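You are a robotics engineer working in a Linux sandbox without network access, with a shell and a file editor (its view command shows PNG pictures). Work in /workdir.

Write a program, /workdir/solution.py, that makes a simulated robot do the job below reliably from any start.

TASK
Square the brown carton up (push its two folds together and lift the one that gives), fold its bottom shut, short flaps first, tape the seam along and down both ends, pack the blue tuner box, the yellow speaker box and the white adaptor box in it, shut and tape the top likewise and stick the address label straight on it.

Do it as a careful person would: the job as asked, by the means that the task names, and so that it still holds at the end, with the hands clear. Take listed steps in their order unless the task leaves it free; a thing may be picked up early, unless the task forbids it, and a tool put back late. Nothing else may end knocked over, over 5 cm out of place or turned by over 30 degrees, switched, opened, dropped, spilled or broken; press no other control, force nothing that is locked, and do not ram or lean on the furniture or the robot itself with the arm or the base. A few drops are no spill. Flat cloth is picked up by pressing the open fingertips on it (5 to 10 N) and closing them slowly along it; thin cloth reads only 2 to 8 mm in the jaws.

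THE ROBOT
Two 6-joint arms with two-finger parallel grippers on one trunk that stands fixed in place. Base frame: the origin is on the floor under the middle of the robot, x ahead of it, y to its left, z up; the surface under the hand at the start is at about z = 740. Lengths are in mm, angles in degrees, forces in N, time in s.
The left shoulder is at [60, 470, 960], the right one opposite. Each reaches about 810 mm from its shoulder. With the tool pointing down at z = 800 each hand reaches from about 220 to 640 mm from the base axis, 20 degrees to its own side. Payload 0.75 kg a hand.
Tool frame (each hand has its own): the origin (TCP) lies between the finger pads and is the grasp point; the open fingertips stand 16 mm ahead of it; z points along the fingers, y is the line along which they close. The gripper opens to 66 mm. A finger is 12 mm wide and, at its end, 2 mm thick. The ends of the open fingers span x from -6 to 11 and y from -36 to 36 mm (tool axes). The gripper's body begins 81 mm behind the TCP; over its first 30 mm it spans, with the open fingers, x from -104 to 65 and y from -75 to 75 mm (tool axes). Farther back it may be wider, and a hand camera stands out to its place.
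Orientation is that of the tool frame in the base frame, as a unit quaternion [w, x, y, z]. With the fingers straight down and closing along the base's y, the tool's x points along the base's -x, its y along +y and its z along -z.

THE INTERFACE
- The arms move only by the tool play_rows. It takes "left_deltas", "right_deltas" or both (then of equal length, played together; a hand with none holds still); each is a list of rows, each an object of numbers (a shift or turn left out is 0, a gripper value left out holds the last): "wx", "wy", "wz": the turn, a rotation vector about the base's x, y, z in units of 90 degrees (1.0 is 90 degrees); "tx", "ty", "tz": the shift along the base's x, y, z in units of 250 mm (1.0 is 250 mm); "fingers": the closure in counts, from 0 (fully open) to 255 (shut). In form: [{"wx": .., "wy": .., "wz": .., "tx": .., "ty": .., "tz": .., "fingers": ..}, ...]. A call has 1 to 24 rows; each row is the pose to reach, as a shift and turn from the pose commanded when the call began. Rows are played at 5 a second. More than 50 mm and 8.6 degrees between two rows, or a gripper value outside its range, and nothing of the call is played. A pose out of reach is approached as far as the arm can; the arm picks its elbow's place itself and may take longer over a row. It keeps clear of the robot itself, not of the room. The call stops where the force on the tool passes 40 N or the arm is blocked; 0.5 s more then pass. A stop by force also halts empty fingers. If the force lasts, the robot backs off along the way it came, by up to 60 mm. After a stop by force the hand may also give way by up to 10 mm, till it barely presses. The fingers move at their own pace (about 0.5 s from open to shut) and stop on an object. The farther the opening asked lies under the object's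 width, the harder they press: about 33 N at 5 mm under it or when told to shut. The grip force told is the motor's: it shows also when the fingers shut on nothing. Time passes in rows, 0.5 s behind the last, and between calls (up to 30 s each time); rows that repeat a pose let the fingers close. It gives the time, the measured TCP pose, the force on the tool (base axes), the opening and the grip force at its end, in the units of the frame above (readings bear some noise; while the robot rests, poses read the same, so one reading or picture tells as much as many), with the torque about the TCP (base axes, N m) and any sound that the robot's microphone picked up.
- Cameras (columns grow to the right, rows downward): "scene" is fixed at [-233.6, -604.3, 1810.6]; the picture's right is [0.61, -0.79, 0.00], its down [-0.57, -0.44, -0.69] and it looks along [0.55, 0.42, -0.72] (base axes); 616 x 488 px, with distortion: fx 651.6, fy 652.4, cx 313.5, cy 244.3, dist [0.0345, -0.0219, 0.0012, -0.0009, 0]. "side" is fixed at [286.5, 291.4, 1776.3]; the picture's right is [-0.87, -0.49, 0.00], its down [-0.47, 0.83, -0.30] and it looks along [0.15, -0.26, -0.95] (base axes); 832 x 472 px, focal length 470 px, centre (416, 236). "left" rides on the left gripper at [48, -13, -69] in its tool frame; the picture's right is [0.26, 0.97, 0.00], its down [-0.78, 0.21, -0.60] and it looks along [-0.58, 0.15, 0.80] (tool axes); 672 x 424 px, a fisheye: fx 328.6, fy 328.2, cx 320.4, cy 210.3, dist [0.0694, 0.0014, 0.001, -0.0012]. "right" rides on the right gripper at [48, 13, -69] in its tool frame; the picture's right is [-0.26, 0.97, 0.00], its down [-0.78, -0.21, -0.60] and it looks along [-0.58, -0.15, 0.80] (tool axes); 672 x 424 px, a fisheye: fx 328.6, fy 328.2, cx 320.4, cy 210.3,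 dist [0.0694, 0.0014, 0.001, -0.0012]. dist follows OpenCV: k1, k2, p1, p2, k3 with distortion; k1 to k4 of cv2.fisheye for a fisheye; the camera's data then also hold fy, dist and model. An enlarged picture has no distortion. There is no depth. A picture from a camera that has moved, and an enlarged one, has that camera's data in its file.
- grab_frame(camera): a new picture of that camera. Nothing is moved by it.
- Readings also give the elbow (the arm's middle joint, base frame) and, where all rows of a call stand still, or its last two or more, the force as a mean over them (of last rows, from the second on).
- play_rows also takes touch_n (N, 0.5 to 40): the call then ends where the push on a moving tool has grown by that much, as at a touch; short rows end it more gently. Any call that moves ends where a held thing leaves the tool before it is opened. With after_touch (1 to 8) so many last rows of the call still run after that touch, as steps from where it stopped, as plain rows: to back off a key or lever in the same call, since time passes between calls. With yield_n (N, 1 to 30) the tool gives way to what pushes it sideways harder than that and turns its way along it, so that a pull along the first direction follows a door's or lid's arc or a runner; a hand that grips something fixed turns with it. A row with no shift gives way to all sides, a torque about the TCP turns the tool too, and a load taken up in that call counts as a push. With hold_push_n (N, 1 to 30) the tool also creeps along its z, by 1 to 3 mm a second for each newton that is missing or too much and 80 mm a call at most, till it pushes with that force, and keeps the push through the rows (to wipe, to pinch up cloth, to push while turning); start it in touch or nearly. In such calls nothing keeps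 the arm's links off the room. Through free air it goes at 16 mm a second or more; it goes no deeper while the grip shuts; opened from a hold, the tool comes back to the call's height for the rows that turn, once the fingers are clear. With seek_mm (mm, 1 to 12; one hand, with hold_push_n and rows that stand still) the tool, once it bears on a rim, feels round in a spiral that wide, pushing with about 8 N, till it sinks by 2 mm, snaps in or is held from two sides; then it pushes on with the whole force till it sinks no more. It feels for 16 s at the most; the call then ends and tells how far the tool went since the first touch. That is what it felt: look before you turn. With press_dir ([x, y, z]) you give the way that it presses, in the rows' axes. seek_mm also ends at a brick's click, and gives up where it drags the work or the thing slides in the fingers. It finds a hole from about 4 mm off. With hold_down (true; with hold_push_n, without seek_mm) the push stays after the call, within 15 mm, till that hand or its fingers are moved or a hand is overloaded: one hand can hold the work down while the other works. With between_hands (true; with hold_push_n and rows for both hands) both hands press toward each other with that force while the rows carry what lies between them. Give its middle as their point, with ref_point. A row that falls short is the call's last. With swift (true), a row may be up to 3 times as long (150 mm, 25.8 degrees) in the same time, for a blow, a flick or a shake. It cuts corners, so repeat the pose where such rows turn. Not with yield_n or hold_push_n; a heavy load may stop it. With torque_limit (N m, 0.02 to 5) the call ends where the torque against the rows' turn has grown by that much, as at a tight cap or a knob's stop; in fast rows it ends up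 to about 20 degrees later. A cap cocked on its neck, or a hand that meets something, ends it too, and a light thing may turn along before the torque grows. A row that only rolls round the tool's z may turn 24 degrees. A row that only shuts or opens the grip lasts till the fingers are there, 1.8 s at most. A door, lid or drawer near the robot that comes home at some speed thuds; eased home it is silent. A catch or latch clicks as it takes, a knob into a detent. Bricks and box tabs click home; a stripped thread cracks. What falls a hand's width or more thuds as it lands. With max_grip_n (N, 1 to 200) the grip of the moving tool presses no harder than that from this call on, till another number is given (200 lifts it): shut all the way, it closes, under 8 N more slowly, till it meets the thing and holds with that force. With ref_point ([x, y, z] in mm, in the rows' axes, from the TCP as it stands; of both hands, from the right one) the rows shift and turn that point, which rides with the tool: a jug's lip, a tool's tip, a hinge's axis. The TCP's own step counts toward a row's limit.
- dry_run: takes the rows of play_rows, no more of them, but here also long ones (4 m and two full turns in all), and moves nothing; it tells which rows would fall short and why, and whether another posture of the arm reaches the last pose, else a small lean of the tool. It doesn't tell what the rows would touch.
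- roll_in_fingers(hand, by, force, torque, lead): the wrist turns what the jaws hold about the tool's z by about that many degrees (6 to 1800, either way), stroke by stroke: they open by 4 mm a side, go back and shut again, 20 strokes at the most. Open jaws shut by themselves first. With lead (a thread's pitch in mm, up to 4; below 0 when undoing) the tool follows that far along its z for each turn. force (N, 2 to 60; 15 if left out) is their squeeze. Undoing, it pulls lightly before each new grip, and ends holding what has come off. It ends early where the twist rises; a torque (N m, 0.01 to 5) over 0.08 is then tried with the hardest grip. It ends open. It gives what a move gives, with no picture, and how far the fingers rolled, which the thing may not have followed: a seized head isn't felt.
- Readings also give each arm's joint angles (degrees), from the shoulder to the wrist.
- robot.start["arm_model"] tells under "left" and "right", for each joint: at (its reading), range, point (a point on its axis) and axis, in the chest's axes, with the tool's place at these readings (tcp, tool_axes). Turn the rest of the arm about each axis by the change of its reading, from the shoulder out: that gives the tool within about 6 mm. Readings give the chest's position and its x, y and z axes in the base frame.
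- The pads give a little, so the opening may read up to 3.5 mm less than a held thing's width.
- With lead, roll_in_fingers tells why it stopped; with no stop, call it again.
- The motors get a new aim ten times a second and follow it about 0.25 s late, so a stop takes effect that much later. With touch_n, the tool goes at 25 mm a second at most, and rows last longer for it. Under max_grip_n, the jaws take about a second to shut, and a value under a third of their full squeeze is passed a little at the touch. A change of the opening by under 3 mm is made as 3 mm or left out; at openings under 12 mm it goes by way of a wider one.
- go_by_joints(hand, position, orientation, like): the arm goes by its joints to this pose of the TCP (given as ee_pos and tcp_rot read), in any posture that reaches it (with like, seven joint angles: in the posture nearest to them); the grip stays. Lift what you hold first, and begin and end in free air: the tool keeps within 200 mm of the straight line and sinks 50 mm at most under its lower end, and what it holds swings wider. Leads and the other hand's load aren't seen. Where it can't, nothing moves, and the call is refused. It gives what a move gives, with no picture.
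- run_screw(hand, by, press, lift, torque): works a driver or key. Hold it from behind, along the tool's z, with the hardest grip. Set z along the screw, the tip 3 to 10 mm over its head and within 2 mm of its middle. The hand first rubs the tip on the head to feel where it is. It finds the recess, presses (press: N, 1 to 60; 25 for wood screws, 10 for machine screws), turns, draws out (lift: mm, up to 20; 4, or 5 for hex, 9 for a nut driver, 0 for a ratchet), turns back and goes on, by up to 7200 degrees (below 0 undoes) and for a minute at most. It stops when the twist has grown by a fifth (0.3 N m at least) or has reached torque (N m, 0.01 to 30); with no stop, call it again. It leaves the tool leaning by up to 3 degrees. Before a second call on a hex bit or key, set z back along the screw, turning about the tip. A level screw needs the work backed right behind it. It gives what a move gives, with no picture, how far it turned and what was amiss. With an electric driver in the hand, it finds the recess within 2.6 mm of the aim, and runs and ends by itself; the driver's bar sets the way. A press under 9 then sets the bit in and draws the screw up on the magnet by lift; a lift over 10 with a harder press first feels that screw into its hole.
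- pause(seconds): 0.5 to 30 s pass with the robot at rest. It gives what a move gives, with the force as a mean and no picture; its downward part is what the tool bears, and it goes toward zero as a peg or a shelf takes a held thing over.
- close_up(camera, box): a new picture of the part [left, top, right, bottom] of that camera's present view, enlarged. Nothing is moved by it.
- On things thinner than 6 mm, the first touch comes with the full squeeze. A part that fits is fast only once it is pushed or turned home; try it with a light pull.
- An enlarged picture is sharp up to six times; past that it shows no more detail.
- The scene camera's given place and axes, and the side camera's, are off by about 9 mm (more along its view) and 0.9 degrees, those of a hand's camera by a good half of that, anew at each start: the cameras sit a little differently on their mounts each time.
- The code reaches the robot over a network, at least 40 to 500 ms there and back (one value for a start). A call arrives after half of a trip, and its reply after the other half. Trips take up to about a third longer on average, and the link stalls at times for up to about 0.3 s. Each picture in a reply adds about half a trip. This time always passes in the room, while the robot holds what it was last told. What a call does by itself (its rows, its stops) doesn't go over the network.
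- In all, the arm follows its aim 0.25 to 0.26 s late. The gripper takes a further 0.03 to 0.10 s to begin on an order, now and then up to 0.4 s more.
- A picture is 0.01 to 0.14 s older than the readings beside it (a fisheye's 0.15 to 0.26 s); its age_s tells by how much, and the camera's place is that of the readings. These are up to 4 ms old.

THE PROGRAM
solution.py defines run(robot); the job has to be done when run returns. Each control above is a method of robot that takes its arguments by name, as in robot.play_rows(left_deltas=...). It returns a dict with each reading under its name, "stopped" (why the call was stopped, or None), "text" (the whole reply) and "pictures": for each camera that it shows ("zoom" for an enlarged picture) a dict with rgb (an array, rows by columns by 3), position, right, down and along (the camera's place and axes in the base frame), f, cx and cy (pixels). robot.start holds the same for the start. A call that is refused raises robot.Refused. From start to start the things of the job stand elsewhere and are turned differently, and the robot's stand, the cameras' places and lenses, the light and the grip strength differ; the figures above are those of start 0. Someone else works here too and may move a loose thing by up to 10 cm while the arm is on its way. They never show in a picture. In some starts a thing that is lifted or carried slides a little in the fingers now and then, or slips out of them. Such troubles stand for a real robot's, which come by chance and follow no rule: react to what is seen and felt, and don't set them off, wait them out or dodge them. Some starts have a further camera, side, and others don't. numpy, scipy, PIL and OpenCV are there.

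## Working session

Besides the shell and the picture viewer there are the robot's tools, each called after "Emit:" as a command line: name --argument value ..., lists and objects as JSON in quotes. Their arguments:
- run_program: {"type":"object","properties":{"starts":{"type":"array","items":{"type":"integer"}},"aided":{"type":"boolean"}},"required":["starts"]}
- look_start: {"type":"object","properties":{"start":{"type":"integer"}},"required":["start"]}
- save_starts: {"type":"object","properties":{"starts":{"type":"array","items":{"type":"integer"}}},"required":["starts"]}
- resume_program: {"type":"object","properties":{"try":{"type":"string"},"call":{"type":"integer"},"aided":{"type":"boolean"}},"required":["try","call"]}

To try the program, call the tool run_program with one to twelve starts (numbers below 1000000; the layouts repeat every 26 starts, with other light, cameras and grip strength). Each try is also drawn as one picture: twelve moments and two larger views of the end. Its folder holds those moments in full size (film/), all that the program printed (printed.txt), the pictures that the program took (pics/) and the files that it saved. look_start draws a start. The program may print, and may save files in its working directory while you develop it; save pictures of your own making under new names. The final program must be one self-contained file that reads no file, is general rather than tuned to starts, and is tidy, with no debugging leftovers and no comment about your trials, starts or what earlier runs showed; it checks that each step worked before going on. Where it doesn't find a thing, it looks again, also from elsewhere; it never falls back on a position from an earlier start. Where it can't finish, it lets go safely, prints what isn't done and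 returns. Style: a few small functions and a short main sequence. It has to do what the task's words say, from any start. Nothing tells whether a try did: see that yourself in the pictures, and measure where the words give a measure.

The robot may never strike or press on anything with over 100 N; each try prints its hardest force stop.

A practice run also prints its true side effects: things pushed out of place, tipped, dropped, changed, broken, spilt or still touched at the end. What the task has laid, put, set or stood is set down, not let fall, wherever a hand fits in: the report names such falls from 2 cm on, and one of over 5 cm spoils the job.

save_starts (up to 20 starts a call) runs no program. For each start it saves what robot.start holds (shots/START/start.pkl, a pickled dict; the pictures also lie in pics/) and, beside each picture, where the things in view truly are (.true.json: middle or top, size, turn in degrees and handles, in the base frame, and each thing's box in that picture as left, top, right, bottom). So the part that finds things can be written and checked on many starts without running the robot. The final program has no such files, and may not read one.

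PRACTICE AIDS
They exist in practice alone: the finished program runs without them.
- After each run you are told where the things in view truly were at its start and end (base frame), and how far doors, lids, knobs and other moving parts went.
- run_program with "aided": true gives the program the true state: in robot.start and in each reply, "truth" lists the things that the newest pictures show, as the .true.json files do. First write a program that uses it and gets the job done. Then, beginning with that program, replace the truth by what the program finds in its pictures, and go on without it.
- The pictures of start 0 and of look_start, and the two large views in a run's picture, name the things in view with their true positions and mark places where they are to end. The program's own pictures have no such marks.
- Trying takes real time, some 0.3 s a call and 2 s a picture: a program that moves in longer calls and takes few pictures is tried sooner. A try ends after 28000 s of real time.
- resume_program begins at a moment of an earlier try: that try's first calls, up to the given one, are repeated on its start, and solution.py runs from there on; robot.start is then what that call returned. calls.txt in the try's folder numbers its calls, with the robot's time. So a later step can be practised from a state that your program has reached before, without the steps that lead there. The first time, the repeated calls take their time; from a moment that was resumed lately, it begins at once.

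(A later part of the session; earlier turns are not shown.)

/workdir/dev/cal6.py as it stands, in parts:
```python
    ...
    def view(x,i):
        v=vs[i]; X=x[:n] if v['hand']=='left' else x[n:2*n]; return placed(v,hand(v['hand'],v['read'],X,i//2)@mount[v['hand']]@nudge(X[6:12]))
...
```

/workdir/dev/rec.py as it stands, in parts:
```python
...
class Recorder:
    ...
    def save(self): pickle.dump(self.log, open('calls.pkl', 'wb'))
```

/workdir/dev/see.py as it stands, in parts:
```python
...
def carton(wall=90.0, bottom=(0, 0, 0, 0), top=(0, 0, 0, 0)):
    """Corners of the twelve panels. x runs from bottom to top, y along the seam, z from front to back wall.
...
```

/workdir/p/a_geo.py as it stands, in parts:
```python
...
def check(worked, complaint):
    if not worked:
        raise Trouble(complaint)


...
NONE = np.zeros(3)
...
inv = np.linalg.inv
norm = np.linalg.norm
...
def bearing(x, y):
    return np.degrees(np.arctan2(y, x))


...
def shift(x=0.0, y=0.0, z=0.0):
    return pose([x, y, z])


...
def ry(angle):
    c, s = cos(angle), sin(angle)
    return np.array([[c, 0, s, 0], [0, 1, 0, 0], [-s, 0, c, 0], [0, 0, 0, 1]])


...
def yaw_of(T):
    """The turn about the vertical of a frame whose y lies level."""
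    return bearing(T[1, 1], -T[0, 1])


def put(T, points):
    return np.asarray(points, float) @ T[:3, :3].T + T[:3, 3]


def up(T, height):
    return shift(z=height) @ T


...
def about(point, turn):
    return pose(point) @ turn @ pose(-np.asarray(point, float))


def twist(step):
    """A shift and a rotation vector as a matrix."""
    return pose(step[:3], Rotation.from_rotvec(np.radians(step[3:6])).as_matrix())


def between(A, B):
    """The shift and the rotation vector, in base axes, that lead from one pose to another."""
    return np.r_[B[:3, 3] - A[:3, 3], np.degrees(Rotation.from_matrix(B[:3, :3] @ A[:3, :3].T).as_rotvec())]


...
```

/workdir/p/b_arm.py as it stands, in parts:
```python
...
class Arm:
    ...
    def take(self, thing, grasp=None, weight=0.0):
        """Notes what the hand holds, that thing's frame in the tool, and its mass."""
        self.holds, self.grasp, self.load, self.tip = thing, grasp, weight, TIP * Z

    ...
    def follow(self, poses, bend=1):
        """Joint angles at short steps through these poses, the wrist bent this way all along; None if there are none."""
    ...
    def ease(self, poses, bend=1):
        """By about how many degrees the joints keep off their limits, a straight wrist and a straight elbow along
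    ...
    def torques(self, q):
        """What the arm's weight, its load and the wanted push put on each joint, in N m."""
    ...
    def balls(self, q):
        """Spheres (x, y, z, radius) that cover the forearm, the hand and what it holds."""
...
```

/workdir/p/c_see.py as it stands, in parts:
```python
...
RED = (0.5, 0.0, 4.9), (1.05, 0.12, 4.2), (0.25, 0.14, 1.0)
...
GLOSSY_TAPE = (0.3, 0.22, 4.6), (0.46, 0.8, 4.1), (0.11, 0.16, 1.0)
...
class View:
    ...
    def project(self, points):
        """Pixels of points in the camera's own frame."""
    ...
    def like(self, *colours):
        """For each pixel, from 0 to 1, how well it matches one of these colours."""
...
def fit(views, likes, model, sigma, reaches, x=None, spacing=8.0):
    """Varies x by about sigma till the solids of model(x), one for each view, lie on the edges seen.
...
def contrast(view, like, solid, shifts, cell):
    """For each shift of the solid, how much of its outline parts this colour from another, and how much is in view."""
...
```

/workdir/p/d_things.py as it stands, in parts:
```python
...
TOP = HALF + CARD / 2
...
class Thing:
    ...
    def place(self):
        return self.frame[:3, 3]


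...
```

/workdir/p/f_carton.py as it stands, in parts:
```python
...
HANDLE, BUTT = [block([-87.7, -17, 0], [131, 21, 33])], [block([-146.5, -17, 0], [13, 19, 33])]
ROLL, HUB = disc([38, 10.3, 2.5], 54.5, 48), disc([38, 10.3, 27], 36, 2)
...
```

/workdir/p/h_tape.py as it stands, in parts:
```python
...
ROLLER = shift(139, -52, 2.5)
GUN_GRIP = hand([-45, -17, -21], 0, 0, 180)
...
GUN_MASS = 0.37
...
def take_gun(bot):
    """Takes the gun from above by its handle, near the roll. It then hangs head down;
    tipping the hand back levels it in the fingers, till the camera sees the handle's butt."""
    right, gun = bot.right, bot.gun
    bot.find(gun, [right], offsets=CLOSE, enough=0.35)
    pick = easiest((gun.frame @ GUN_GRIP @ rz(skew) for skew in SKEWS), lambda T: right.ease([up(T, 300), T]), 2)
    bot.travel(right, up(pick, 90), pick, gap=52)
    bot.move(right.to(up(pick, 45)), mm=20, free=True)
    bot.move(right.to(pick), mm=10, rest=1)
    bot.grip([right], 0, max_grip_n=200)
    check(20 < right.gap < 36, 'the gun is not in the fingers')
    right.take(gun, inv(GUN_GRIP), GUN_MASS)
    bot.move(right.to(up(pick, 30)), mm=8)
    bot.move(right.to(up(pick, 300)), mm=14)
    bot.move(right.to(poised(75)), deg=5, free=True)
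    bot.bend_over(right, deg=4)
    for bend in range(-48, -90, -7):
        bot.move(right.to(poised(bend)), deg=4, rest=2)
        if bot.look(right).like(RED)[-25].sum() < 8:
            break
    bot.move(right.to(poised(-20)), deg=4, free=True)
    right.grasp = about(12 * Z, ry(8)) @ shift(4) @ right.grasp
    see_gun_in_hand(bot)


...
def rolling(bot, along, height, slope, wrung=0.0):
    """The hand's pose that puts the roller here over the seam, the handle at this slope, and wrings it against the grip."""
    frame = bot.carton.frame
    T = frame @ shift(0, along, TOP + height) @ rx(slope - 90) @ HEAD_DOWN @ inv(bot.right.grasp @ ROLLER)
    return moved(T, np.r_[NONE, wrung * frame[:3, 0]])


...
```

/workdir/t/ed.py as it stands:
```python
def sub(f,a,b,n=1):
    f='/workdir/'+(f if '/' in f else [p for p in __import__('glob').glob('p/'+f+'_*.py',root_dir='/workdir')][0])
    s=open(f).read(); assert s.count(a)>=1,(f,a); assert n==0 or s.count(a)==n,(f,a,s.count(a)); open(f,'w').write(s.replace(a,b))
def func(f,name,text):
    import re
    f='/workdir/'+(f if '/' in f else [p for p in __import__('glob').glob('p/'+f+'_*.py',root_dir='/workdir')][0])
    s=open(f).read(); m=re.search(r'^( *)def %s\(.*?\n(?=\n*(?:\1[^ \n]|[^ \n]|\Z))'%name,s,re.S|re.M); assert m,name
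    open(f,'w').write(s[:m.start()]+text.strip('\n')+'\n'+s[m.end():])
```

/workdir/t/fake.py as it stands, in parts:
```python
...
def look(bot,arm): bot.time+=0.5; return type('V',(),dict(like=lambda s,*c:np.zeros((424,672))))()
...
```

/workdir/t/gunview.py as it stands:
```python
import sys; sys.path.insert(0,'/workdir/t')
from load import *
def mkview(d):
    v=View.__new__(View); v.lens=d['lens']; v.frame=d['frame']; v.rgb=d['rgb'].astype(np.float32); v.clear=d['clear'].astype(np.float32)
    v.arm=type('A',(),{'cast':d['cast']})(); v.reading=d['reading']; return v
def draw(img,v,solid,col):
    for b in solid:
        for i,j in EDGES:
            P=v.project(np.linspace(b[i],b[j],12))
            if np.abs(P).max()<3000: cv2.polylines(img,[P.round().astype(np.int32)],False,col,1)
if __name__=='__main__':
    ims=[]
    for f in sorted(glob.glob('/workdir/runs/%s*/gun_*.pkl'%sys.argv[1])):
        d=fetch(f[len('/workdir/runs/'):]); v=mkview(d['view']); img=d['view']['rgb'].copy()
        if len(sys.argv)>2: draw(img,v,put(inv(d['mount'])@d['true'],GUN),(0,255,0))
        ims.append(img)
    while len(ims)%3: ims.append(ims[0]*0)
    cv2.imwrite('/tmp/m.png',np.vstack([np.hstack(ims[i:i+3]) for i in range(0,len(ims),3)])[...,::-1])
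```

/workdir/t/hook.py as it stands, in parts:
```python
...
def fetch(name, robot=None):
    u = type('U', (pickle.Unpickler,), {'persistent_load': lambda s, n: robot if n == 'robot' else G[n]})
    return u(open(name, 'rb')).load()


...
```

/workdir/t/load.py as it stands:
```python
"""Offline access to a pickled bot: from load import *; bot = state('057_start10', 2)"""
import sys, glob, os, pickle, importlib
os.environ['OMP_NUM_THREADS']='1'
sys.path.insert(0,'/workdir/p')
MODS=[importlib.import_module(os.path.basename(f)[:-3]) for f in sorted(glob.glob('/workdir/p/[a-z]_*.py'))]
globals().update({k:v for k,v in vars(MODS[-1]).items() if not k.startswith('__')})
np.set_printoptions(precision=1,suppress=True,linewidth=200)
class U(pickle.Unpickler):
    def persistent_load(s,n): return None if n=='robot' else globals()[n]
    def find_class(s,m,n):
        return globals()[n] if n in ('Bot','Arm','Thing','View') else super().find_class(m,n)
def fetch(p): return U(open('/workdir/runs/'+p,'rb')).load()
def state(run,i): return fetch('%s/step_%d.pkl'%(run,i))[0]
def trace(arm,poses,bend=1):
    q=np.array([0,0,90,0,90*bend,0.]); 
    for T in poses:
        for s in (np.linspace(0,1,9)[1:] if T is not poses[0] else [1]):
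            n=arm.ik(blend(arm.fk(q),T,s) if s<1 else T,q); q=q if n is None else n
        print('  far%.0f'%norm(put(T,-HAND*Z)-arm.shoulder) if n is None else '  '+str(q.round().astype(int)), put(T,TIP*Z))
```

View /tmp/m.png

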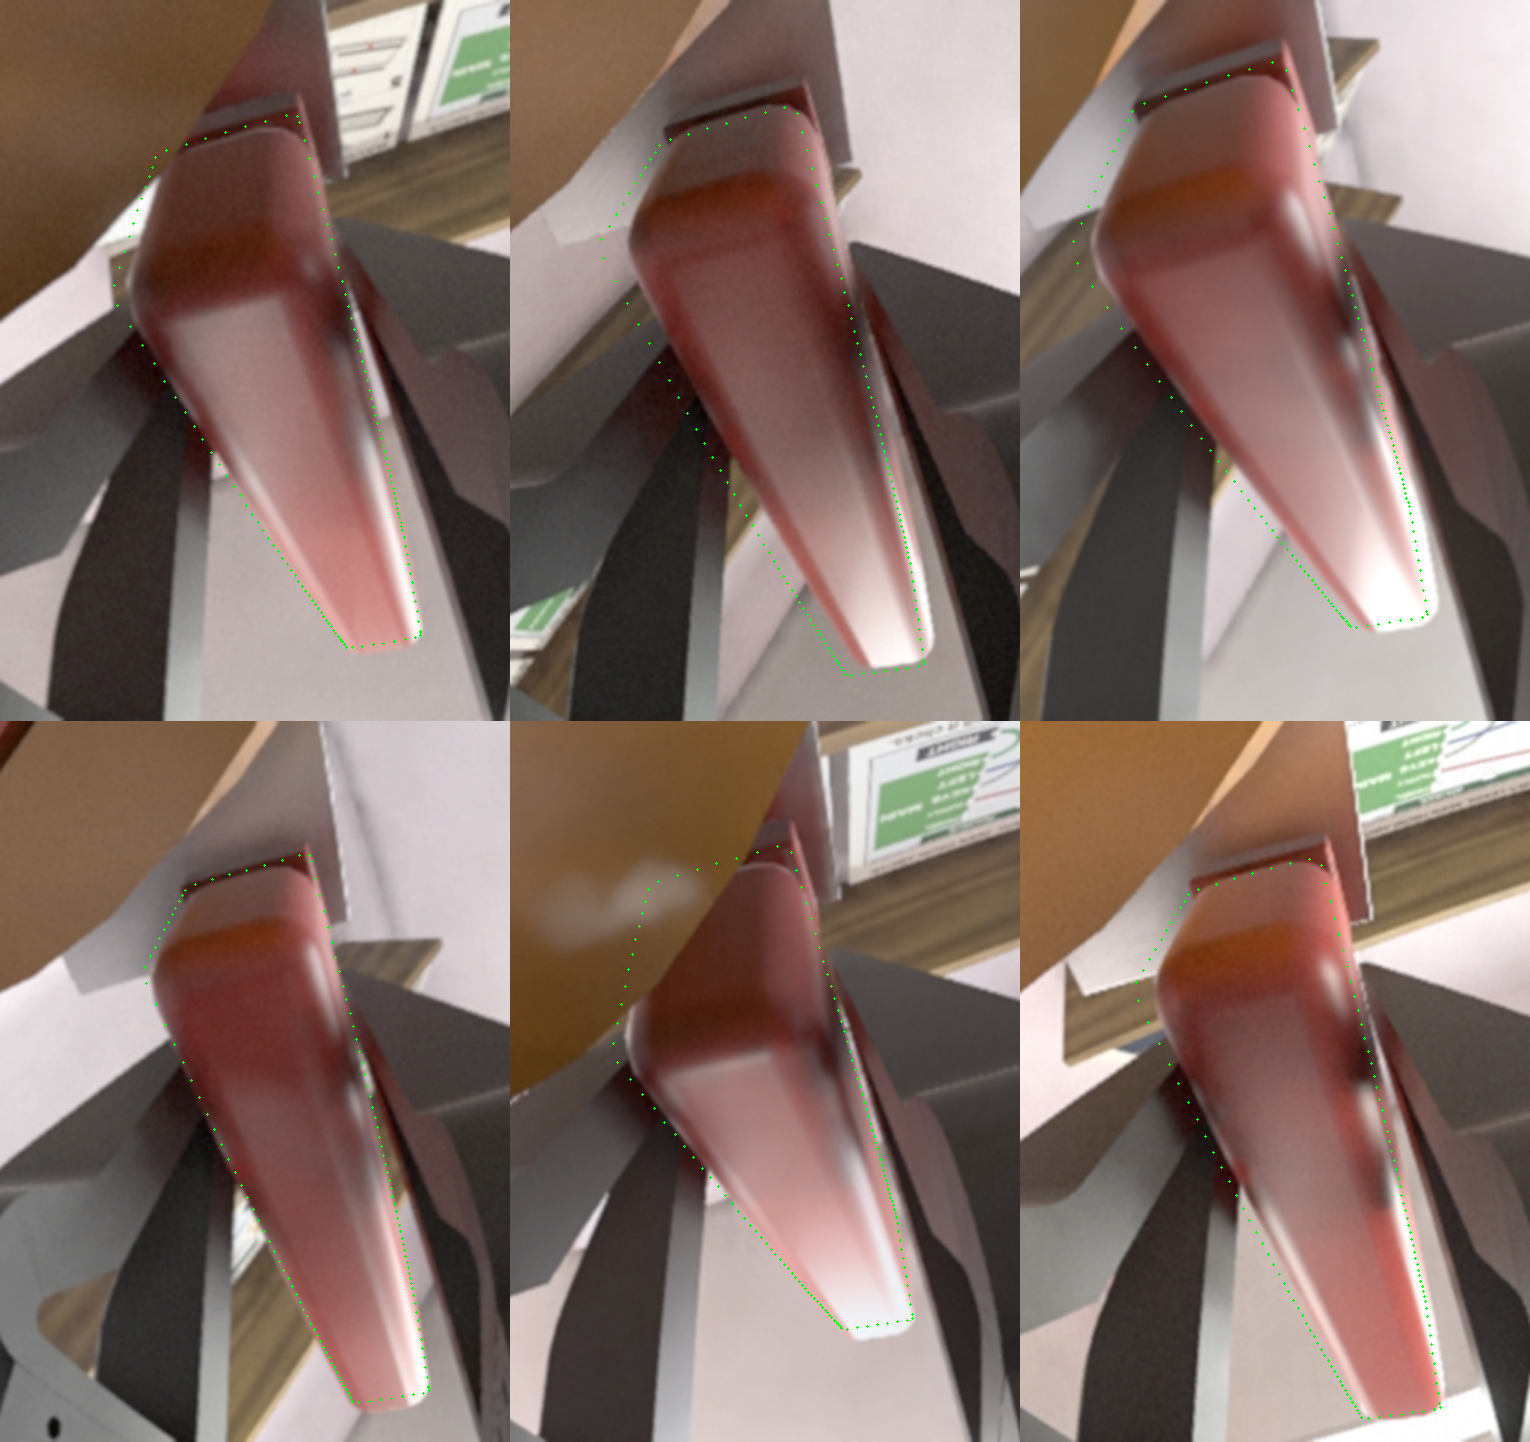

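```bash
cd /workdir; cat > /tmp/ge3.py <<'E'
import sys,time; sys.path.insert(0,'/workdir/t')
from gunview import *
def dt(T): return np.degrees(np.arcsin(T[2,0])), bearing(T[0,0],T[1,0])
out=[]
for f in sorted(glob.glob('/workdir/runs/06[1-5]*/gun_*.pkl')):
    d=fetch(f[len('/workdir/runs/'):]); view=mkview(d['view']); mount=d['mount']
    if 'lay' in d['where'] or d['gap']>22.3 or d['true'] is None: continue
    def px(droop): return view.project(put(inv(mount)@about(12*Z,ry(-droop))@shift(8)@inv(GUN_GRIP),[-152,-17,15]))
    u,v=px(-10); v0=int(px(-23)[1]); u=int(u)
    strip=view.rgb[v0:,u-6:u+7].mean(1); steps=norm(strip[4:]-strip[:-4],axis=1)
    curv=norm(2*(strip[6:-2]-strip[2:-6])-(strip[8:]-strip[:-8]),axis=1)
    sharp=np.nonzero(curv>12)[0]
    r=v0+4+sharp[0]+curv[sharp[0]:sharp[0]+6].argmax() if len(sharp) else None
    D=np.arange(-25,10.); est=np.interp(r,[px(x)[1] for x in D],D) if r else np.nan
    out.append('%s d%.0f e%.0f(%s,%s)'%(f[14:-4].replace('start','').replace('/gun','')[1:],dt(d['true'])[0],est,int(curv[:sharp[0]-5].max()) if len(sharp) and sharp[0]>6 else '-',int(curv[r-v0-4]) if r else int(curv.max())))
print(u,v0,px(0),px(-10))
for i in range(0,len(out),6): print(' | '.join(out[i:i+6]))
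E
python3 /tmp/ge3.py
```

```text
370 334 [372.  405.3] [370.  373.8]
61_0_180 d8 enan(-,5) | 61_0_183 d8 enan(-,6) | 61_10_180 d2 enan(-,5) | 61_10_183 d-1 e4(4,37) | 61_18_179 d-9 e-5(6,29) | 61_18_182 d-8 e-5(6,34)
62_0_180 d2 enan(-,6) | 62_0_183 d2 enan(-,5) | 62_0_185 d2 enan(-,9) | 62_0_187 d2 enan(-,6) | 62_0_193 d2 enan(-,10) | 62_0_195 d2 enan(-,6)
62_0_197 d2 enan(-,7) | 62_0_199 d2 enan(-,7) | 62_0_201 d2 enan(-,5) | 62_0_206 d1 enan(-,5) | 62_0_208 d1 enan(-,6) | 62_0_211 d2 enan(-,6)
62_0_214 d1 enan(-,5) | 62_0_217 d1 enan(-,7) | 62_0_220 d-0 enan(-,6) | 63_21_192 d-19 e-18(-,161) | 63_21_195 d-17 e-17(2,117) | 63_21_197 d-17 e-17(2,62)
63_21_199 d-17 e-17(3,52) | 63_21_205 d-8 e-10(4,111) | 63_21_207 d-8 e-10(5,182) | 63_21_209 d-9 e-10(3,201) | 63_21_211 d-9 e-10(4,152) | 63_21_213 d-9 e-10(4,209)
63_21_215 d-9 e-10(3,183) | 63_21_221 d-8 e-10(3,141) | 63_21_223 d-8 e-9(4,103) | 63_21_226 d-8 e-9(4,120) | 63_21_228 d-8 e-9(3,116) | 63_21_230 d-8 e-10(5,215)
63_21_484 d-19 e-19(-,136) | 63_21_487 d-19 e-20(-,89) | 63_21_489 d-19 e-20(-,65) | 63_21_497 d-4 e-4(5,65) | 63_21_499 d-4 e-4(5,184) | 63_21_501 d-4 e-4(5,184)
63_21_503 d-4 e-4(7,204) | 63_21_505 d-4 e-5(4,195) | 63_21_507 d-4 e-5(5,203) | 63_21_513 d-4 e-5(4,135) | 63_21_515 d-4 e-5(5,121) | 63_21_518 d-4 e-5(6,117)
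63_21_520 d-4 e-5(6,126) | 63_21_522 d-4 e-5(5,239) | 63_3_193 d-19 e-18(-,84) | 63_3_196 d-19 e-19(-,68) | 63_3_198 d-19 e-19(3,28) | 63_3_200 d-18 e-18(1,42)
63_3_206 d-11 e-11(2,18) | 63_3_208 d-11 e-11(2,92) | 63_3_210 d-11 e-11(2,111) | 63_3_236 d-32 e-22(-,45) | 63_7_192 d33 enan(-,4) | 63_7_195 d33 enan(-,4)
63_7_197 d34 enan(-,4) | 63_7_199 d34 enan(-,2) | 63_7_201 d34 enan(-,3) | 63_7_203 d34 enan(-,3) | 63_7_205 d34 enan(-,3) | 63_7_207 d33 enan(-,3)
63_7_209 d34 enan(-,4) | 63_7_211 d34 enan(-,4) | 63_7_213 d34 enan(-,3) | 63_7_215 d34 enan(-,3) | 63_7_229 d17 enan(-,4) | 63_7_231 d17 enan(-,2)
63_7_233 d17 enan(-,3) | 63_7_235 d17 enan(-,3) | 63_9_190 d-1 e3(4,92) | 63_9_193 d1 e4(4,75) | 63_9_195 d1 e4(6,26) | 63_9_197 d1 e4(4,26)
63_9_203 d3 e5(4,49) | 63_9_205 d3 e4(3,107) | 63_9_207 d3 e4(5,149) | 63_9_209 d3 e5(3,112) | 63_9_227 d13 enan(-,6) | 63_9_229 d13 enan(-,3)
63_9_231 d13 enan(-,6) | 63_9_233 d13 enan(-,5) | 64_7_173 d49 enan(-,4) | 64_7_176 d49 enan(-,4) | 64_7_181 d44 enan(-,2) | 64_7_183 d-14 e-12(3,99)
64_7_185 d-14 e-12(1,108) | 64_7_187 d-14 e-12(2,111) | 64_7_189 d-14 e-12(2,108) | 64_7_191 d-14 e-12(2,99) | 64_7_193 d-14 e-12(2,107) | 64_7_195 d-14 e-12(2,106)
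64_7_197 d-15 e-12(2,111) | 64_7_199 d-14 e-12(2,108) | 64_7_201 d-14 e-12(2,106) | 64_7_203 d-15 e-12(2,102) | 65_21_173 d42 enan(-,5) | 65_21_176 d42 enan(-,7)
65_21_181 d43 enan(-,6) | 65_21_183 d0 e2(5,201) | 65_21_185 d-0 e2(8,205) | 65_21_187 d-0 e2(5,198) | 65_21_189 d-0 e2(6,205) | 65_21_191 d-0 e1(5,213)
65_21_193 d0 e1(5,209) | 65_21_195 d-2 e-1(5,65) | 65_21_197 d-2 e-1(6,65) | 65_21_199 d-2 e-1(5,59) | 65_21_201 d-2 e-1(6,73) | 65_21_203 d-2 e-1(5,73)
```

```bash
cd /workdir; cat > /tmp/e.py <<'E'
import sys; sys.path.insert(0,'/workdir/t')
from ed import *
func('h','see_gun_in_hand','''
def drooped(droop):
    """The gun's frame in the tool, pivoted by this much between the fingertips."""
    return about(12 * Z, ry(-droop)) @ shift(8) @ inv(GUN_GRIP)


def droop_of(grasp):
    return bearing(grasp[0, 0], grasp[2, 0])


def butt_row(view, column, first):
    """The first row of this column at which the colour steps sharply: glints are smooth, the handle's end is not."""
    strip = view.rgb[first:, column - 6:column + 7].mean(1)
    steps = norm(2 * (strip[6:-2] - strip[2:-6]) - (strip[8:] - strip[:-8]), axis=1)
    sharp = np.nonzero(steps > 13)[0]
    return first + 4 + sharp[0] + steps[sharp[0]:sharp[0] + 6].argmax() if len(sharp) else None


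def see_gun_in_hand(bot):
    """The gun slides and pivots between the fingertips; the hand's camera shows how it sits now.
    Tells whether the handle's butt was in view, without which the droop is hard to judge."""
    right = bot.right
    check(right.gap > 15, 'the gun has slipped out')
    view, camera, droops = bot.look(right), inv(right.mount), np.arange(-23, 10)
    view.clear[2:-2, 2:-2] = 1
    columns, rows = view.project(np.array([put(camera @ drooped(droop), [-152, -17, 15]) for droop in droops])).T
    row = butt_row(view, int(columns.mean()), int(rows[0]))
    start = drooped(np.interp(row, rows, droops) if row else max(4, droop_of(right.grasp)))
    likes = view.like(RED), view.like(GLOSSY_TAPE), (np.indices(view.clear.shape)[0] < (row or 0)).astype(np.float32)
    shifts = np.mgrid[-15:15:1.5, 0:1, -12:12:1.5].reshape(3, -1).T
    parted, clear, _ = sum(contrast(view, like, put(camera @ start, part), shifts @ camera[:3, :3].T, 1.2) for like, part in zip(likes, (HUB, ROLL)))

    def grasp(x):
        return about(12 * Z, twist(x)) @ start
    x, found = fit([view] * 3, likes, lambda x: [put(camera @ grasp(x), part) for part in (HUB, ROLL, BUTT)], (8, 1, 4, 0.2, 2, 0.2),
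                   (24, 12, 6, 3), np.r_[shifts[(parted / (clear + 5)).argmax()], NONE], 2)
    if found > 0.3:
        right.grasp = grasp(x)
    right.tip = put(right.grasp, ROLLER[:3, 3])
    return found > 0.3 and row is not None
''')
E
python3 /tmp/e.py; cat > t/guntest.py <<'E'
import sys,time; sys.path.insert(0,'/workdir/t')
from gunview import *
import h_tape
from multiprocessing import Pool
def one(f):
    d=fetch(f[len('/workdir/runs/'):]); v=mkview(d['view'])
    if 'lay' in d['where'] or d['gap']>22.3 or d['true'] is None or droop_of(d['true'])>20: return
    arm=type('A',(),dict(gap=d['gap'],mount=d['mount'],grasp=drooped(-5)))(); bot=type('B',(),dict(right=arm,look=lambda s,a:v))()
    res=[]; h_tape.fit=lambda *a:(res.append(fit(*a)),res[-1])[1]
    ok=see_gun_in_hand(bot); g=arm.grasp; T=d['true']
    return '%s d%.0f%+.1f x%.0f z%.0f e%s f%.0f%s'%(f[15:-4].replace('start','').replace('/gun',''),droop_of(T),droop_of(g)-droop_of(T),*inv(g)[[0,2],3],','.join('%.0f'%x for x in between(g@ROLLER,T@ROLLER)[:3]),100*res[-1][1],'' if ok else '?')
if __name__=='__main__':
    out=[r for r in Pool(2).map(one,sorted(sum([glob.glob('/workdir/runs/%s*/gun_*.pkl'%a) for a in sys.argv[1:]],[]))) if r]
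    for i in range(0,len(out),4): print(' | '.join(out[i:i+4]))
E
time python3 t/guntest.py 061 062 063 064 065
```

```text
61_0_180 d8-4.0 x-50 z-0 e-3,1,10 f50? | 61_0_183 d8-5.9 x-50 z1 e-5,0,16 f51? | 61_10_180 d2-0.4 x-45 z-4 e-0,0,1 f58? | 61_10_183 d-1+0.7 x-49 z-6 e-0,-1,-3 f59
61_18_179 d-9+0.6 x-48 z-5 e3,-1,-2 f48 | 61_18_182 d-8-0.3 x-48 z-5 e2,-1,-1 f50 | 62_0_180 d2+1.4 x-48 z-4 e1,1,-3 f39? | 62_0_183 d2+1.1 x-48 z-4 e0,0,-2 f43?
62_0_185 d2+1.0 x-48 z-3 e0,-1,-2 f42? | 62_0_187 d2+0.7 x-48 z-3 e0,-1,-1 f43? | 62_0_193 d2+0.4 x-55 z-3 e-2,1,-0 f46? | 62_0_195 d2+0.2 x-56 z-3 e-1,2,0 f44?
62_0_197 d2+0.0 x-56 z-3 e-1,1,1 f50? | 62_0_199 d2+0.1 x-56 z-3 e-1,-1,0 f47? | 62_0_201 d2+0.3 x-55 z-4 e-2,2,-0 f49? | 62_0_206 d1+0.4 x-55 z-3 e-1,3,-2 f52?
62_0_208 d1-2.0 x-56 z-2 e-1,-1,4 f49? | 62_0_211 d2-0.5 x-55 z-5 e-1,1,1 f34? | 62_0_214 d1+0.3 x-54 z-5 e-2,5,-2 f38? | 62_0_217 d1+0.6 x-54 z0 e-2,4,-7 f43?
62_0_220 d-0+0.4 x-54 z-4 e-1,-3,-2 f46? | 63_21_192 d-19+0.8 x-48 z-2 e-1,4,6 f34 | 63_21_195 d-17+0.5 x-52 z-3 e-4,1,9 f40 | 63_21_197 d-17+0.4 x-52 z-3 e-3,1,9 f44
63_21_199 d-17+0.1 x-52 z-3 e-1,-4,10 f45 | 63_21_205 d-8-0.1 x-59 z-3 e-3,-1,11 f50 | 63_21_207 d-8-0.1 x-59 z-3 e-2,-1,10 f50 | 63_21_209 d-9+0.3 x-59 z-3 e-3,1,9 f50
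63_21_211 d-9+0.3 x-59 z-3 e-2,-1,8 f47 | 63_21_213 d-9+0.7 x-59 z-3 e-3,1,6 f45 | 63_21_215 d-9+0.6 x-59 z-2 e-3,1,6 f45 | 63_21_221 d-8+0.0 x-59 z-2 e-3,1,6 f44
63_21_223 d-8+0.3 x-59 z-2 e-4,0,4 f41 | 63_21_226 d-8-0.1 x-59 z-2 e-5,-1,4 f40 | 63_21_228 d-8-0.1 x-59 z-2 e-5,-0,4 f40 | 63_21_230 d-8+2.8 x-52 z-4 e1,11,-5 f14?
63_21_484 d-19+0.6 x-49 z-2 e-1,4,6 f34 | 63_21_487 d-19+0.5 x-49 z-2 e-4,1,10 f41 | 63_21_489 d-19-0.0 x-49 z-2 e-4,-1,11 f42 | 63_21_497 d-4+0.0 x-58 z-3 e-2,-1,11 f59
63_21_499 d-4+0.3 x-58 z-3 e-1,-1,9 f58 | 63_21_501 d-4+0.6 x-58 z-3 e-2,-1,8 f59 | 63_21_503 d-4+0.4 x-58 z-3 e-2,-0,8 f60 | 63_21_505 d-4+0.2 x-58 z-3 e-2,1,7 f62
63_21_507 d-4+0.2 x-58 z-3 e-2,1,7 f62 | 63_21_513 d-4-0.1 x-58 z-3 e-3,-0,6 f60 | 63_21_515 d-4-0.0 x-58 z-3 e-3,-1,5 f60 | 63_21_518 d-4+0.1 x-58 z-3 e-5,-1,4 f58
63_21_520 d-4-0.3 x-58 z-3 e-5,-4,4 f58 | 63_21_522 d-4+0.9 x-57 z-0 e-4,2,-2 f45 | 63_3_193 d-19+0.4 x-47 z-3 e-3,5,-1 f41 | 63_3_196 d-19+0.0 x-47 z-3 e-1,9,5 f42
63_3_198 d-19+0.6 x-47 z-3 e-0,9,3 f44 | 63_3_200 d-18+13.2 x-52 z-4 e-12,2,-35 f24? | 63_3_206 d-11+0.2 x-56 z-3 e-1,8,5 f47 | 63_3_208 d-11+0.2 x-56 z-3 e-1,8,4 f47
63_3_210 d-11-0.0 x-56 z-3 e-0,6,4 f55 | 63_3_236 d-32+27.3 x-52 z-4 e-25,-0,-95 f5? | 63_7_229 d17-21.7 x-52 z-4 e15,-10,69 f20? | 63_7_231 d17-22.1 x-52 z-4 e14,-1,71 f15?
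63_7_233 d17-22.3 x-52 z-4 e15,-1,72 f13? | 63_7_235 d17-22.0 x-52 z-4 e13,-8,70 f17? | 63_9_190 d-1-0.1 x-46 z-5 e2,-1,-0 f54 | 63_9_193 d1+0.1 x-53 z-6 e1,-0,-1 f69
63_9_195 d1+0.4 x-53 z-6 e2,1,-2 f68 | 63_9_197 d1+0.0 x-53 z-6 e4,-1,-0 f67 | 63_9_203 d3-0.7 x-59 z-7 e1,-3,3 f49 | 63_9_205 d3-0.2 x-59 z-7 e2,-3,1 f53
63_9_207 d3-0.2 x-59 z-5 e2,-1,-1 f62 | 63_9_209 d3-0.7 x-59 z-8 e3,-9,5 f52 | 63_9_227 d13-18.5 x-52 z-4 e17,-13,59 f23? | 63_9_229 d13-18.3 x-52 z-4 e15,-3,59 f22?
63_9_231 d13-17.9 x-52 z-4 e17,-4,58 f15? | 63_9_233 d13-17.7 x-52 z-4 e16,-3,57 f27? | 64_7_183 d-14+0.9 x-49 z-4 e1,-2,4 f45 | 64_7_185 d-14+0.6 x-49 z-4 e3,-2,5 f46
64_7_187 d-14+0.4 x-49 z-4 e2,-1,6 f46 | 64_7_189 d-14+0.5 x-49 z-4 e2,-1,6 f45 | 64_7_191 d-14+0.3 x-49 z-4 e3,-3,6 f43 | 64_7_193 d-14+0.3 x-49 z-4 e3,-3,7 f42
64_7_195 d-14+0.2 x-49 z-4 e2,-1,7 f43 | 64_7_197 d-15+1.0 x-49 z-4 e2,-1,4 f44 | 64_7_199 d-14+0.2 x-50 z-4 e2,-1,7 f46 | 64_7_201 d-14+0.8 x-50 z-4 e2,-1,5 f48
64_7_203 d-15+1.0 x-50 z-4 e3,-1,4 f47 | 65_21_183 d0-0.1 x-53 z-4 e-0,6,9 f57 | 65_21_185 d-0+0.4 x-53 z-4 e-0,6,6 f60 | 65_21_187 d-0+0.4 x-53 z-4 e-0,5,6 f58
65_21_189 d-0+0.7 x-53 z-4 e0,6,6 f58 | 65_21_191 d-0+0.4 x-53 z-4 e-1,6,7 f55 | 65_21_193 d0-0.2 x-53 z-4 e-1,6,8 f54 | 65_21_195 d-2+0.1 x-53 z-4 e-0,5,7 f36
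65_21_197 d-2+0.0 x-53 z-4 e-0,5,8 f35 | 65_21_199 d-2+0.1 x-53 z-4 e-0,5,8 f36 | 65_21_201 d-2+0.1 x-53 z-4 e-0,7,7 f37 | 65_21_203 d-2+0.1 x-53 z-4 e0,6,7 f35
real	0m11.875s
user	0m19.216s
sys	0m0.920s
```

```bash
cd /workdir; ls runs/063_start21/film | tail -5; ls runs/063_start21/peek_*; python3 -c "
from PIL import Image; import glob
f=sorted(glob.glob('runs/063_start21/peek_*'))
ims=[Image.open(x) for x in (f[6],f[7],f[13],f[14])]; w,h=ims[0].size; print(w,h)
M=Image.new('RGB',(1400,1050))
for i,m in enumerate(ims): M.paste(m.resize((700,525)),(i%2*700,i//2*525))
M.save('/tmp/m.png')"
```

```text
07_588s.png
08_772s.png
09_904s.png
10_1058s.png
11_1236s.png
runs/063_start21/peek_021.jpg
runs/063_start21/peek_053.jpg
runs/063_start21/peek_070.jpg
runs/063_start21/peek_105.jpg
runs/063_start21/peek_130.jpg
runs/063_start21/peek_158.jpg
runs/063_start21/peek_264.jpg
runs/063_start21/peek_278.jpg
runs/063_start21/peek_301.jpg
runs/063_start21/peek_327.jpg
runs/063_start21/peek_395.jpg
runs/063_start21/peek_420.jpg
runs/063_start21/peek_453.jpg
runs/063_start21/peek_557.jpg
runs/063_start21/peek_586.jpg
616 488
```

View /tmp/m.png

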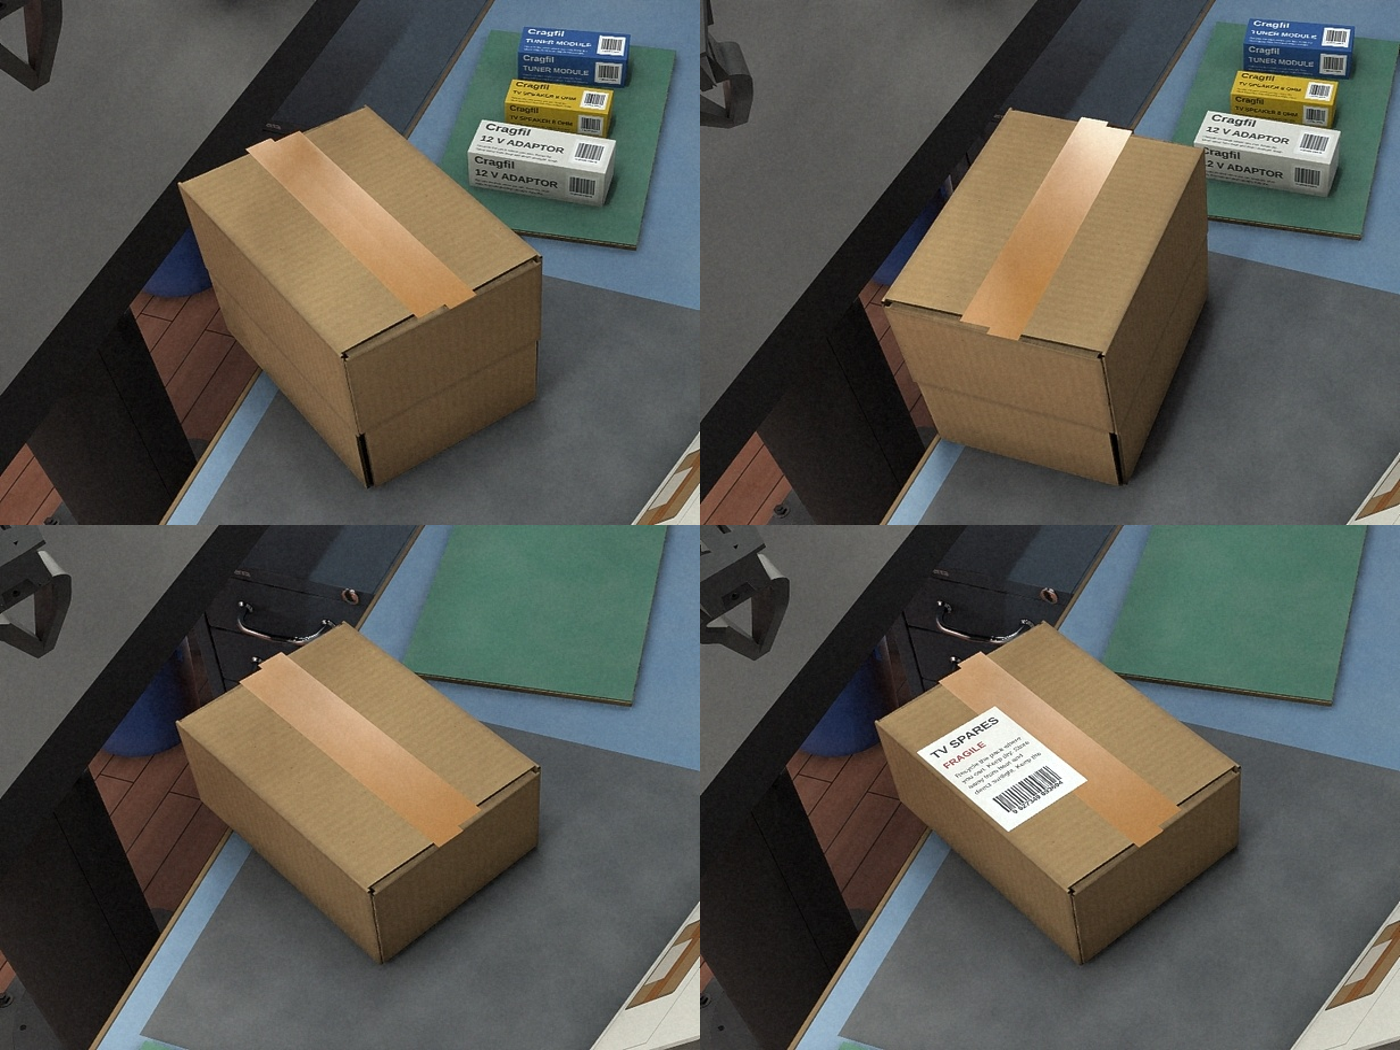

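```bash
cd /workdir; cat > /tmp/e.py <<'E'
import sys; sys.path.insert(0,'/workdir/t')
from load import *
for run in ('063_start21','063_start9'):
  bot=state(run,6); r=bot.right; print(run,bot.carton.place(),yaw_of(bot.carton.frame))
  for lift in (0,-86):
    bot.carton.frame=up(bot.carton.frame,lift)
    for d in (-12,0):
        r.take(bot.gun,drooped(d),GUN_MASS)
        for beta in (94,110,125,140):
            poses=[rolling(bot,*s) for s in ((-175,80,beta),(-150,-40,beta),(-137,-40,beta,22),(-137,-8,beta,22),(-137,20,90),(0,16,90),(137,4,40),(135,-44,40,-20))]
            p=r.follow(poses,-1)
            if p is None: print(lift,d,beta,'none'); continue
            m=[sum(r.torques(q)[:2])[1] for q in p]
            q=r.follow(poses[:3],-1)[-1]
            print(lift,d,beta,'ease %.0f'%r.ease(poses,-1),'moment %.1f first %.1f'%(max(m),sum(r.torques(q)[:2])[1]),q.round(), 'lever %.0f'%(poses[2][2,3]-bot.carton.frame[2,3]-TOP+40), 'clear %.0f'%r.balls(q)[:,2].__sub__(r.balls(q)[:,3]).min())
E
python3 /tmp/e.py
```

```text
063_start21 [403.4 -32.9 877.2] 55.27608074228579
0 -12 94 ease 36 moment 10.7 first 10.5 [ 27.  23. 102. -30. -51.  51.] lever 187 clear 891
0 -12 110 ease 36 moment 11.2 first 11.0 [ 22.  28.  97. -33. -50.  70.] lever 166 clear 901
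0 -12 125 ease 32 moment 11.7 first 11.5 [ 19.  33.  93. -36. -49.  86.] lever 135 clear 894
0 -12 140 ease 26 moment 12.2 first 11.9 [ 16.  39.  89. -38. -49. 102.] lever 95 clear 872
0 0 94 ease 18 moment 10.6 first 10.3 [ 24.  20.  98. -52. -41.  70.] lever 189 clear 891
0 0 110 ease 18 moment 11.2 first 11.0 [ 19.  26.  92. -57. -45.  90.] lever 168 clear 902
0 0 125 ease 18 moment 11.8 first 11.6 [ 15.  34.  86. -60. -49. 105.] lever 137 clear 895
0 0 140 ease 18 moment 12.4 first 12.1 [ 12.  41.  81. -60. -52. 119.] lever 97 clear 873
-86 -12 94 ease 33 moment 11.0 first 10.8 [ 27.  34. 104. -26. -62.  44.] lever 187 clear 805
-86 -12 110 ease 28 moment 11.6 first 11.3 [ 22.  38.  99. -29. -60.  62.] lever 166 clear 815
-86 -12 125 ease 22 moment 12.0 first 11.8 [ 19.  44.  93. -32. -58.  79.] lever 135 clear 808
-86 -12 140 ease 15 moment 12.4 first 12.2 [ 16.  50.  87. -34. -56.  95.] lever 95 clear 786
-86 0 94 ease 33 moment 10.9 first 10.7 [ 24.  29. 102. -42. -50.  56.] lever 189 clear 805
-86 0 110 ease 32 moment 11.4 first 11.3 [ 19.  36.  95. -49. -53.  77.] lever 168 clear 816
-86 0 125 ease 24 moment 12.0 first 11.9 [ 15.  43.  88. -53. -55.  94.] lever 137 clear 809
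-86 0 140 ease 16 moment 12.5 first 12.4 [ 12.  52.  80. -55. -57. 110.] lever 97 clear 787
063_start9 [398.8  -0.  877.2] 55.55549581804274
0 -12 94 ease 33 moment 11.2 first 10.8 [ 31.  25.  99. -26. -48.  48.] lever 187 clear 891
0 -12 110 ease 33 moment 11.5 first 11.3 [ 26.  29.  94. -29. -47.  67.] lever 166 clear 901
0 -12 125 ease 31 moment 12.0 first 11.7 [ 23.  34.  90. -32. -47.  84.] lever 135 clear 894
0 -12 140 ease 25 moment 12.4 first 12.1 [ 20.  40.  86. -34. -46.  99.] lever 95 clear 872
0 0 94 ease 16 moment 11.3 first 10.7 [ 28.  22.  95. -48. -38.  68.] lever 189 clear 891
0 0 110 ease 16 moment 11.5 first 11.3 [ 23.  28.  90. -54. -42.  88.] lever 168 clear 902
0 0 125 ease 16 moment 12.0 first 11.8 [ 19.  35.  84. -57. -46. 104.] lever 137 clear 895
0 0 140 ease 16 moment 12.5 first 12.3 [ 16.  42.  79. -58. -49. 118.] lever 97 clear 873
-86 -12 94 ease 30 moment 11.5 first 11.2 [ 31.  35. 101. -22. -60.  42.] lever 187 clear 805
-86 -12 110 ease 26 moment 11.8 first 11.6 [ 26.  40.  96. -25. -58.  60.] lever 166 clear 815
-86 -12 125 ease 21 moment 12.2 first 12.0 [ 23.  45.  90. -28. -56.  77.] lever 135 clear 808
-86 -12 140 ease 14 moment 12.6 first 12.4 [ 20.  51.  85. -30. -54.  93.] lever 95 clear 786
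-86 0 94 ease 29 moment 11.6 first 11.0 [ 28.  31.  99. -39. -47.  54.] lever 189 clear 805
-86 0 110 ease 29 moment 11.7 first 11.5 [ 23.  37.  93. -45. -50.  75.] lever 168 clear 816
-86 0 125 ease 24 moment 12.2 first 12.1 [ 19.  44.  86. -49. -52.  93.] lever 137 clear 809
-86 0 140 ease 15 moment 12.7 first 12.5 [ 16.  52.  78. -52. -54. 109.] lever 97 clear 787
```

```bash
cd /workdir; t/tapelog.sh 063_start3 | sed -n 5,16p | cut -c1-120; for r in 063_start21 063_start3 063_start9 062_start0; do echo == $r;  grep -E "roller in carton.*wanted \((135, |-113|-114)" runs/$r/log.txt | cut -c21-120; grep -E "FIND.*carton" runs/$r/log.txt | grep -E "long_flaps|carry" | sed -e 's/.*FIND/FIND/' -e 's/moved.*|//' | cut -c1-170; done
```

```text
#191 tape/take SEE err -12 6 -34 | x-45 z-4 d-19 tw-0 | at -259 -211 205 / 
#194 first_end SEE err -2 10 5 | x-44 z1 d-19 tw-1 | at -29 -166 85 / 
#197 first_end e[0 0 -2][0 0 0] g21.8  | x-46 z2 d-20 tw-0 | at 3 -141 -40 / -150 -40 94
#199 first_end e[0 2 -3][0 0 0] g22.2  | x-46 z2 d-18 tw-3 | at 8 -123 -40 / -137 -40 94 3
#201 first_end e[0 2 -3][-1 -1 0] g25.3 rip | x-49 z1 d-12 tw-15 | at 27 -125 -43 / -137 -40 94 15
#203 first_end e[-1 2 -4][-1 0 0] g26.8  | x-50 z0 d-11 tw-19 | at 31 -125 -12 / -137 -8 94 19
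#205 first_end e[0 0 -3][0 1 0] g21.8  | x-54 z2 d-11 tw-1 | at 30 -128 -15 / -139 -8 92
#207 first_end e[1 0 -2][0 0 0] g21.8  | x-54 z1 d-11 tw-1 | at 30 -119 14 / -127 22 90
#209 first_end e[5 -4 -2][-1 -1 -1] g22.0  | x-53 z1 d-11 tw-2 | at 30 -120 7 / -113 15 90
#211 first_end e[4 -4 0][-1 -2 -1] g22.9  | x-52 z0 d-10 tw-6 | at 32 -120 8 / -95 15 90
#213 top e[12 -10 -7][-4 -3 -3] g30.1  | x-53 z-1 d-7 tw-26 | at 34 -120 8 / -10 15 90
#213 top e[12  SEE err 17 -75 37 | x-54 z-2 d-7 tw-25 | at 33 -118 7 / 
== 063_start21
 [   8.7 -120.8   12.5] axis [-57.3   1.1   0.2] wanted (-113, 15, 90)
 [  1.5 142.8 -15.5] axis [-57.2  -1.9   1.7] wanted (135, -10, 38, -13)
 [  0.5 140.9 -41.6] axis [-57.2  -1.9   2.8] wanted (135, -38, 38, -17)
 [  25.9 -111.4   14.3] axis [-57.1   0.1  -4.5] wanted (-113, 15, 90)
 [  1.  136.6  -8.7] axis [-57.3  -0.1   1.2] wanted (135, -10, 38, -13)
 [ -2.3 137.7 -38.1] axis [-57.3  -0.    2. ] wanted (135, -38, 38, -17)
FIND #143 carry/see_carton carton at [402 -33 877] yaw 56.8  true-est [3 7 -1] rot [0.  0.  1.2] res 0 wall [88] b:0 96 -0 95 t:1 -1 - -
FIND #157 fold_bottom_long_flaps/see_carton carton at [403 -33 877] yaw 55.3  true-est [3 6 -1] rot [-0.   0.1  1. ] res 1 wall [88] b:46 96 46 95 t:2 -1 - -
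FIND #344 carry/see_carton carton at [390 -10 793] yaw -0.7  true-est [5 6 0] rot [0.  0.  1.6] res 1 wall [88] b:- 92 90 91 t:1 -1 0 1
FIND #433 carry/see_carton carton at [403 -32 793] yaw 55.9  true-est [3 7 0] rot [0. 0. 1.] res 0 wall [88] b:90 90 90 - t:-0 48 0 90
== 063_start3
 [  30.5 -119.6    6.8] axis [-56.7   1.3  -8. ] wanted (-113, 15, 90)
 [58.2 75.7 46.5] axis [-54.9 -14.1  -8.2] wanted (135, -10, 38, -13)
 [57.9 71.3 45.8] axis [-54.9 -14.7  -7.6] wanted (135, -38, 38, -17)
FIND #144 carry/see_carton carton at [401 -31 877] yaw 56.9  true-est [-7 6 -1] rot [-0.   0.   1.4] res 1 wall [88] b:0 93 -0 93 t:0 -1 1 -
FIND #158 fold_bottom_long_flaps/see_carton carton at [404 -29 877] yaw 55.5  true-est [-8 5 -1] rot [-0.   0.   1.1] res 1 wall [88] b:46 93 46 93 t:2 -1 - -
== 063_start9
 [   1.8 -125.7    7.5] axis [-57.3   0.2  -1.1] wanted (-113, 15, 90)
 [19.4 88.6 25.2] axis [-57.1  -3.8  -1.8] wanted (135, -10, 38, -13)
 [18.1 76.  10.9] axis [-57.2  -3.6  -1. ] wanted (135, -38, 38, -17)
FIND #141 carry/see_carton carton at [397 0 877] yaw 56.7  true-est [-1 0 -1] rot [-0.   0.1  0.7] res 0 wall [88] b:-0 96 -1 97 t:1 -1 - -
FIND #155 fold_bottom_long_flaps/see_carton carton at [399 0 877] yaw 55.6  true-est [-1 0 -1] rot [-0.   0.1  0.7] res 0 wall [88] b:46 96 46 97 t:1 -1 - -
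== 062_start0
 [   1.8 -105.7   12.6] axis [-57.3  -0.1  -0.2] wanted (-114, 16, 90)
 [-6.4 95.1 29.8] axis [-57.3   2.1   0.7] wanted (135, 6, 38, -11)
 [-7.7 81.7 15.2] axis [-57.2   2.8   0.7] wanted (135, -24, 38, -17)
```

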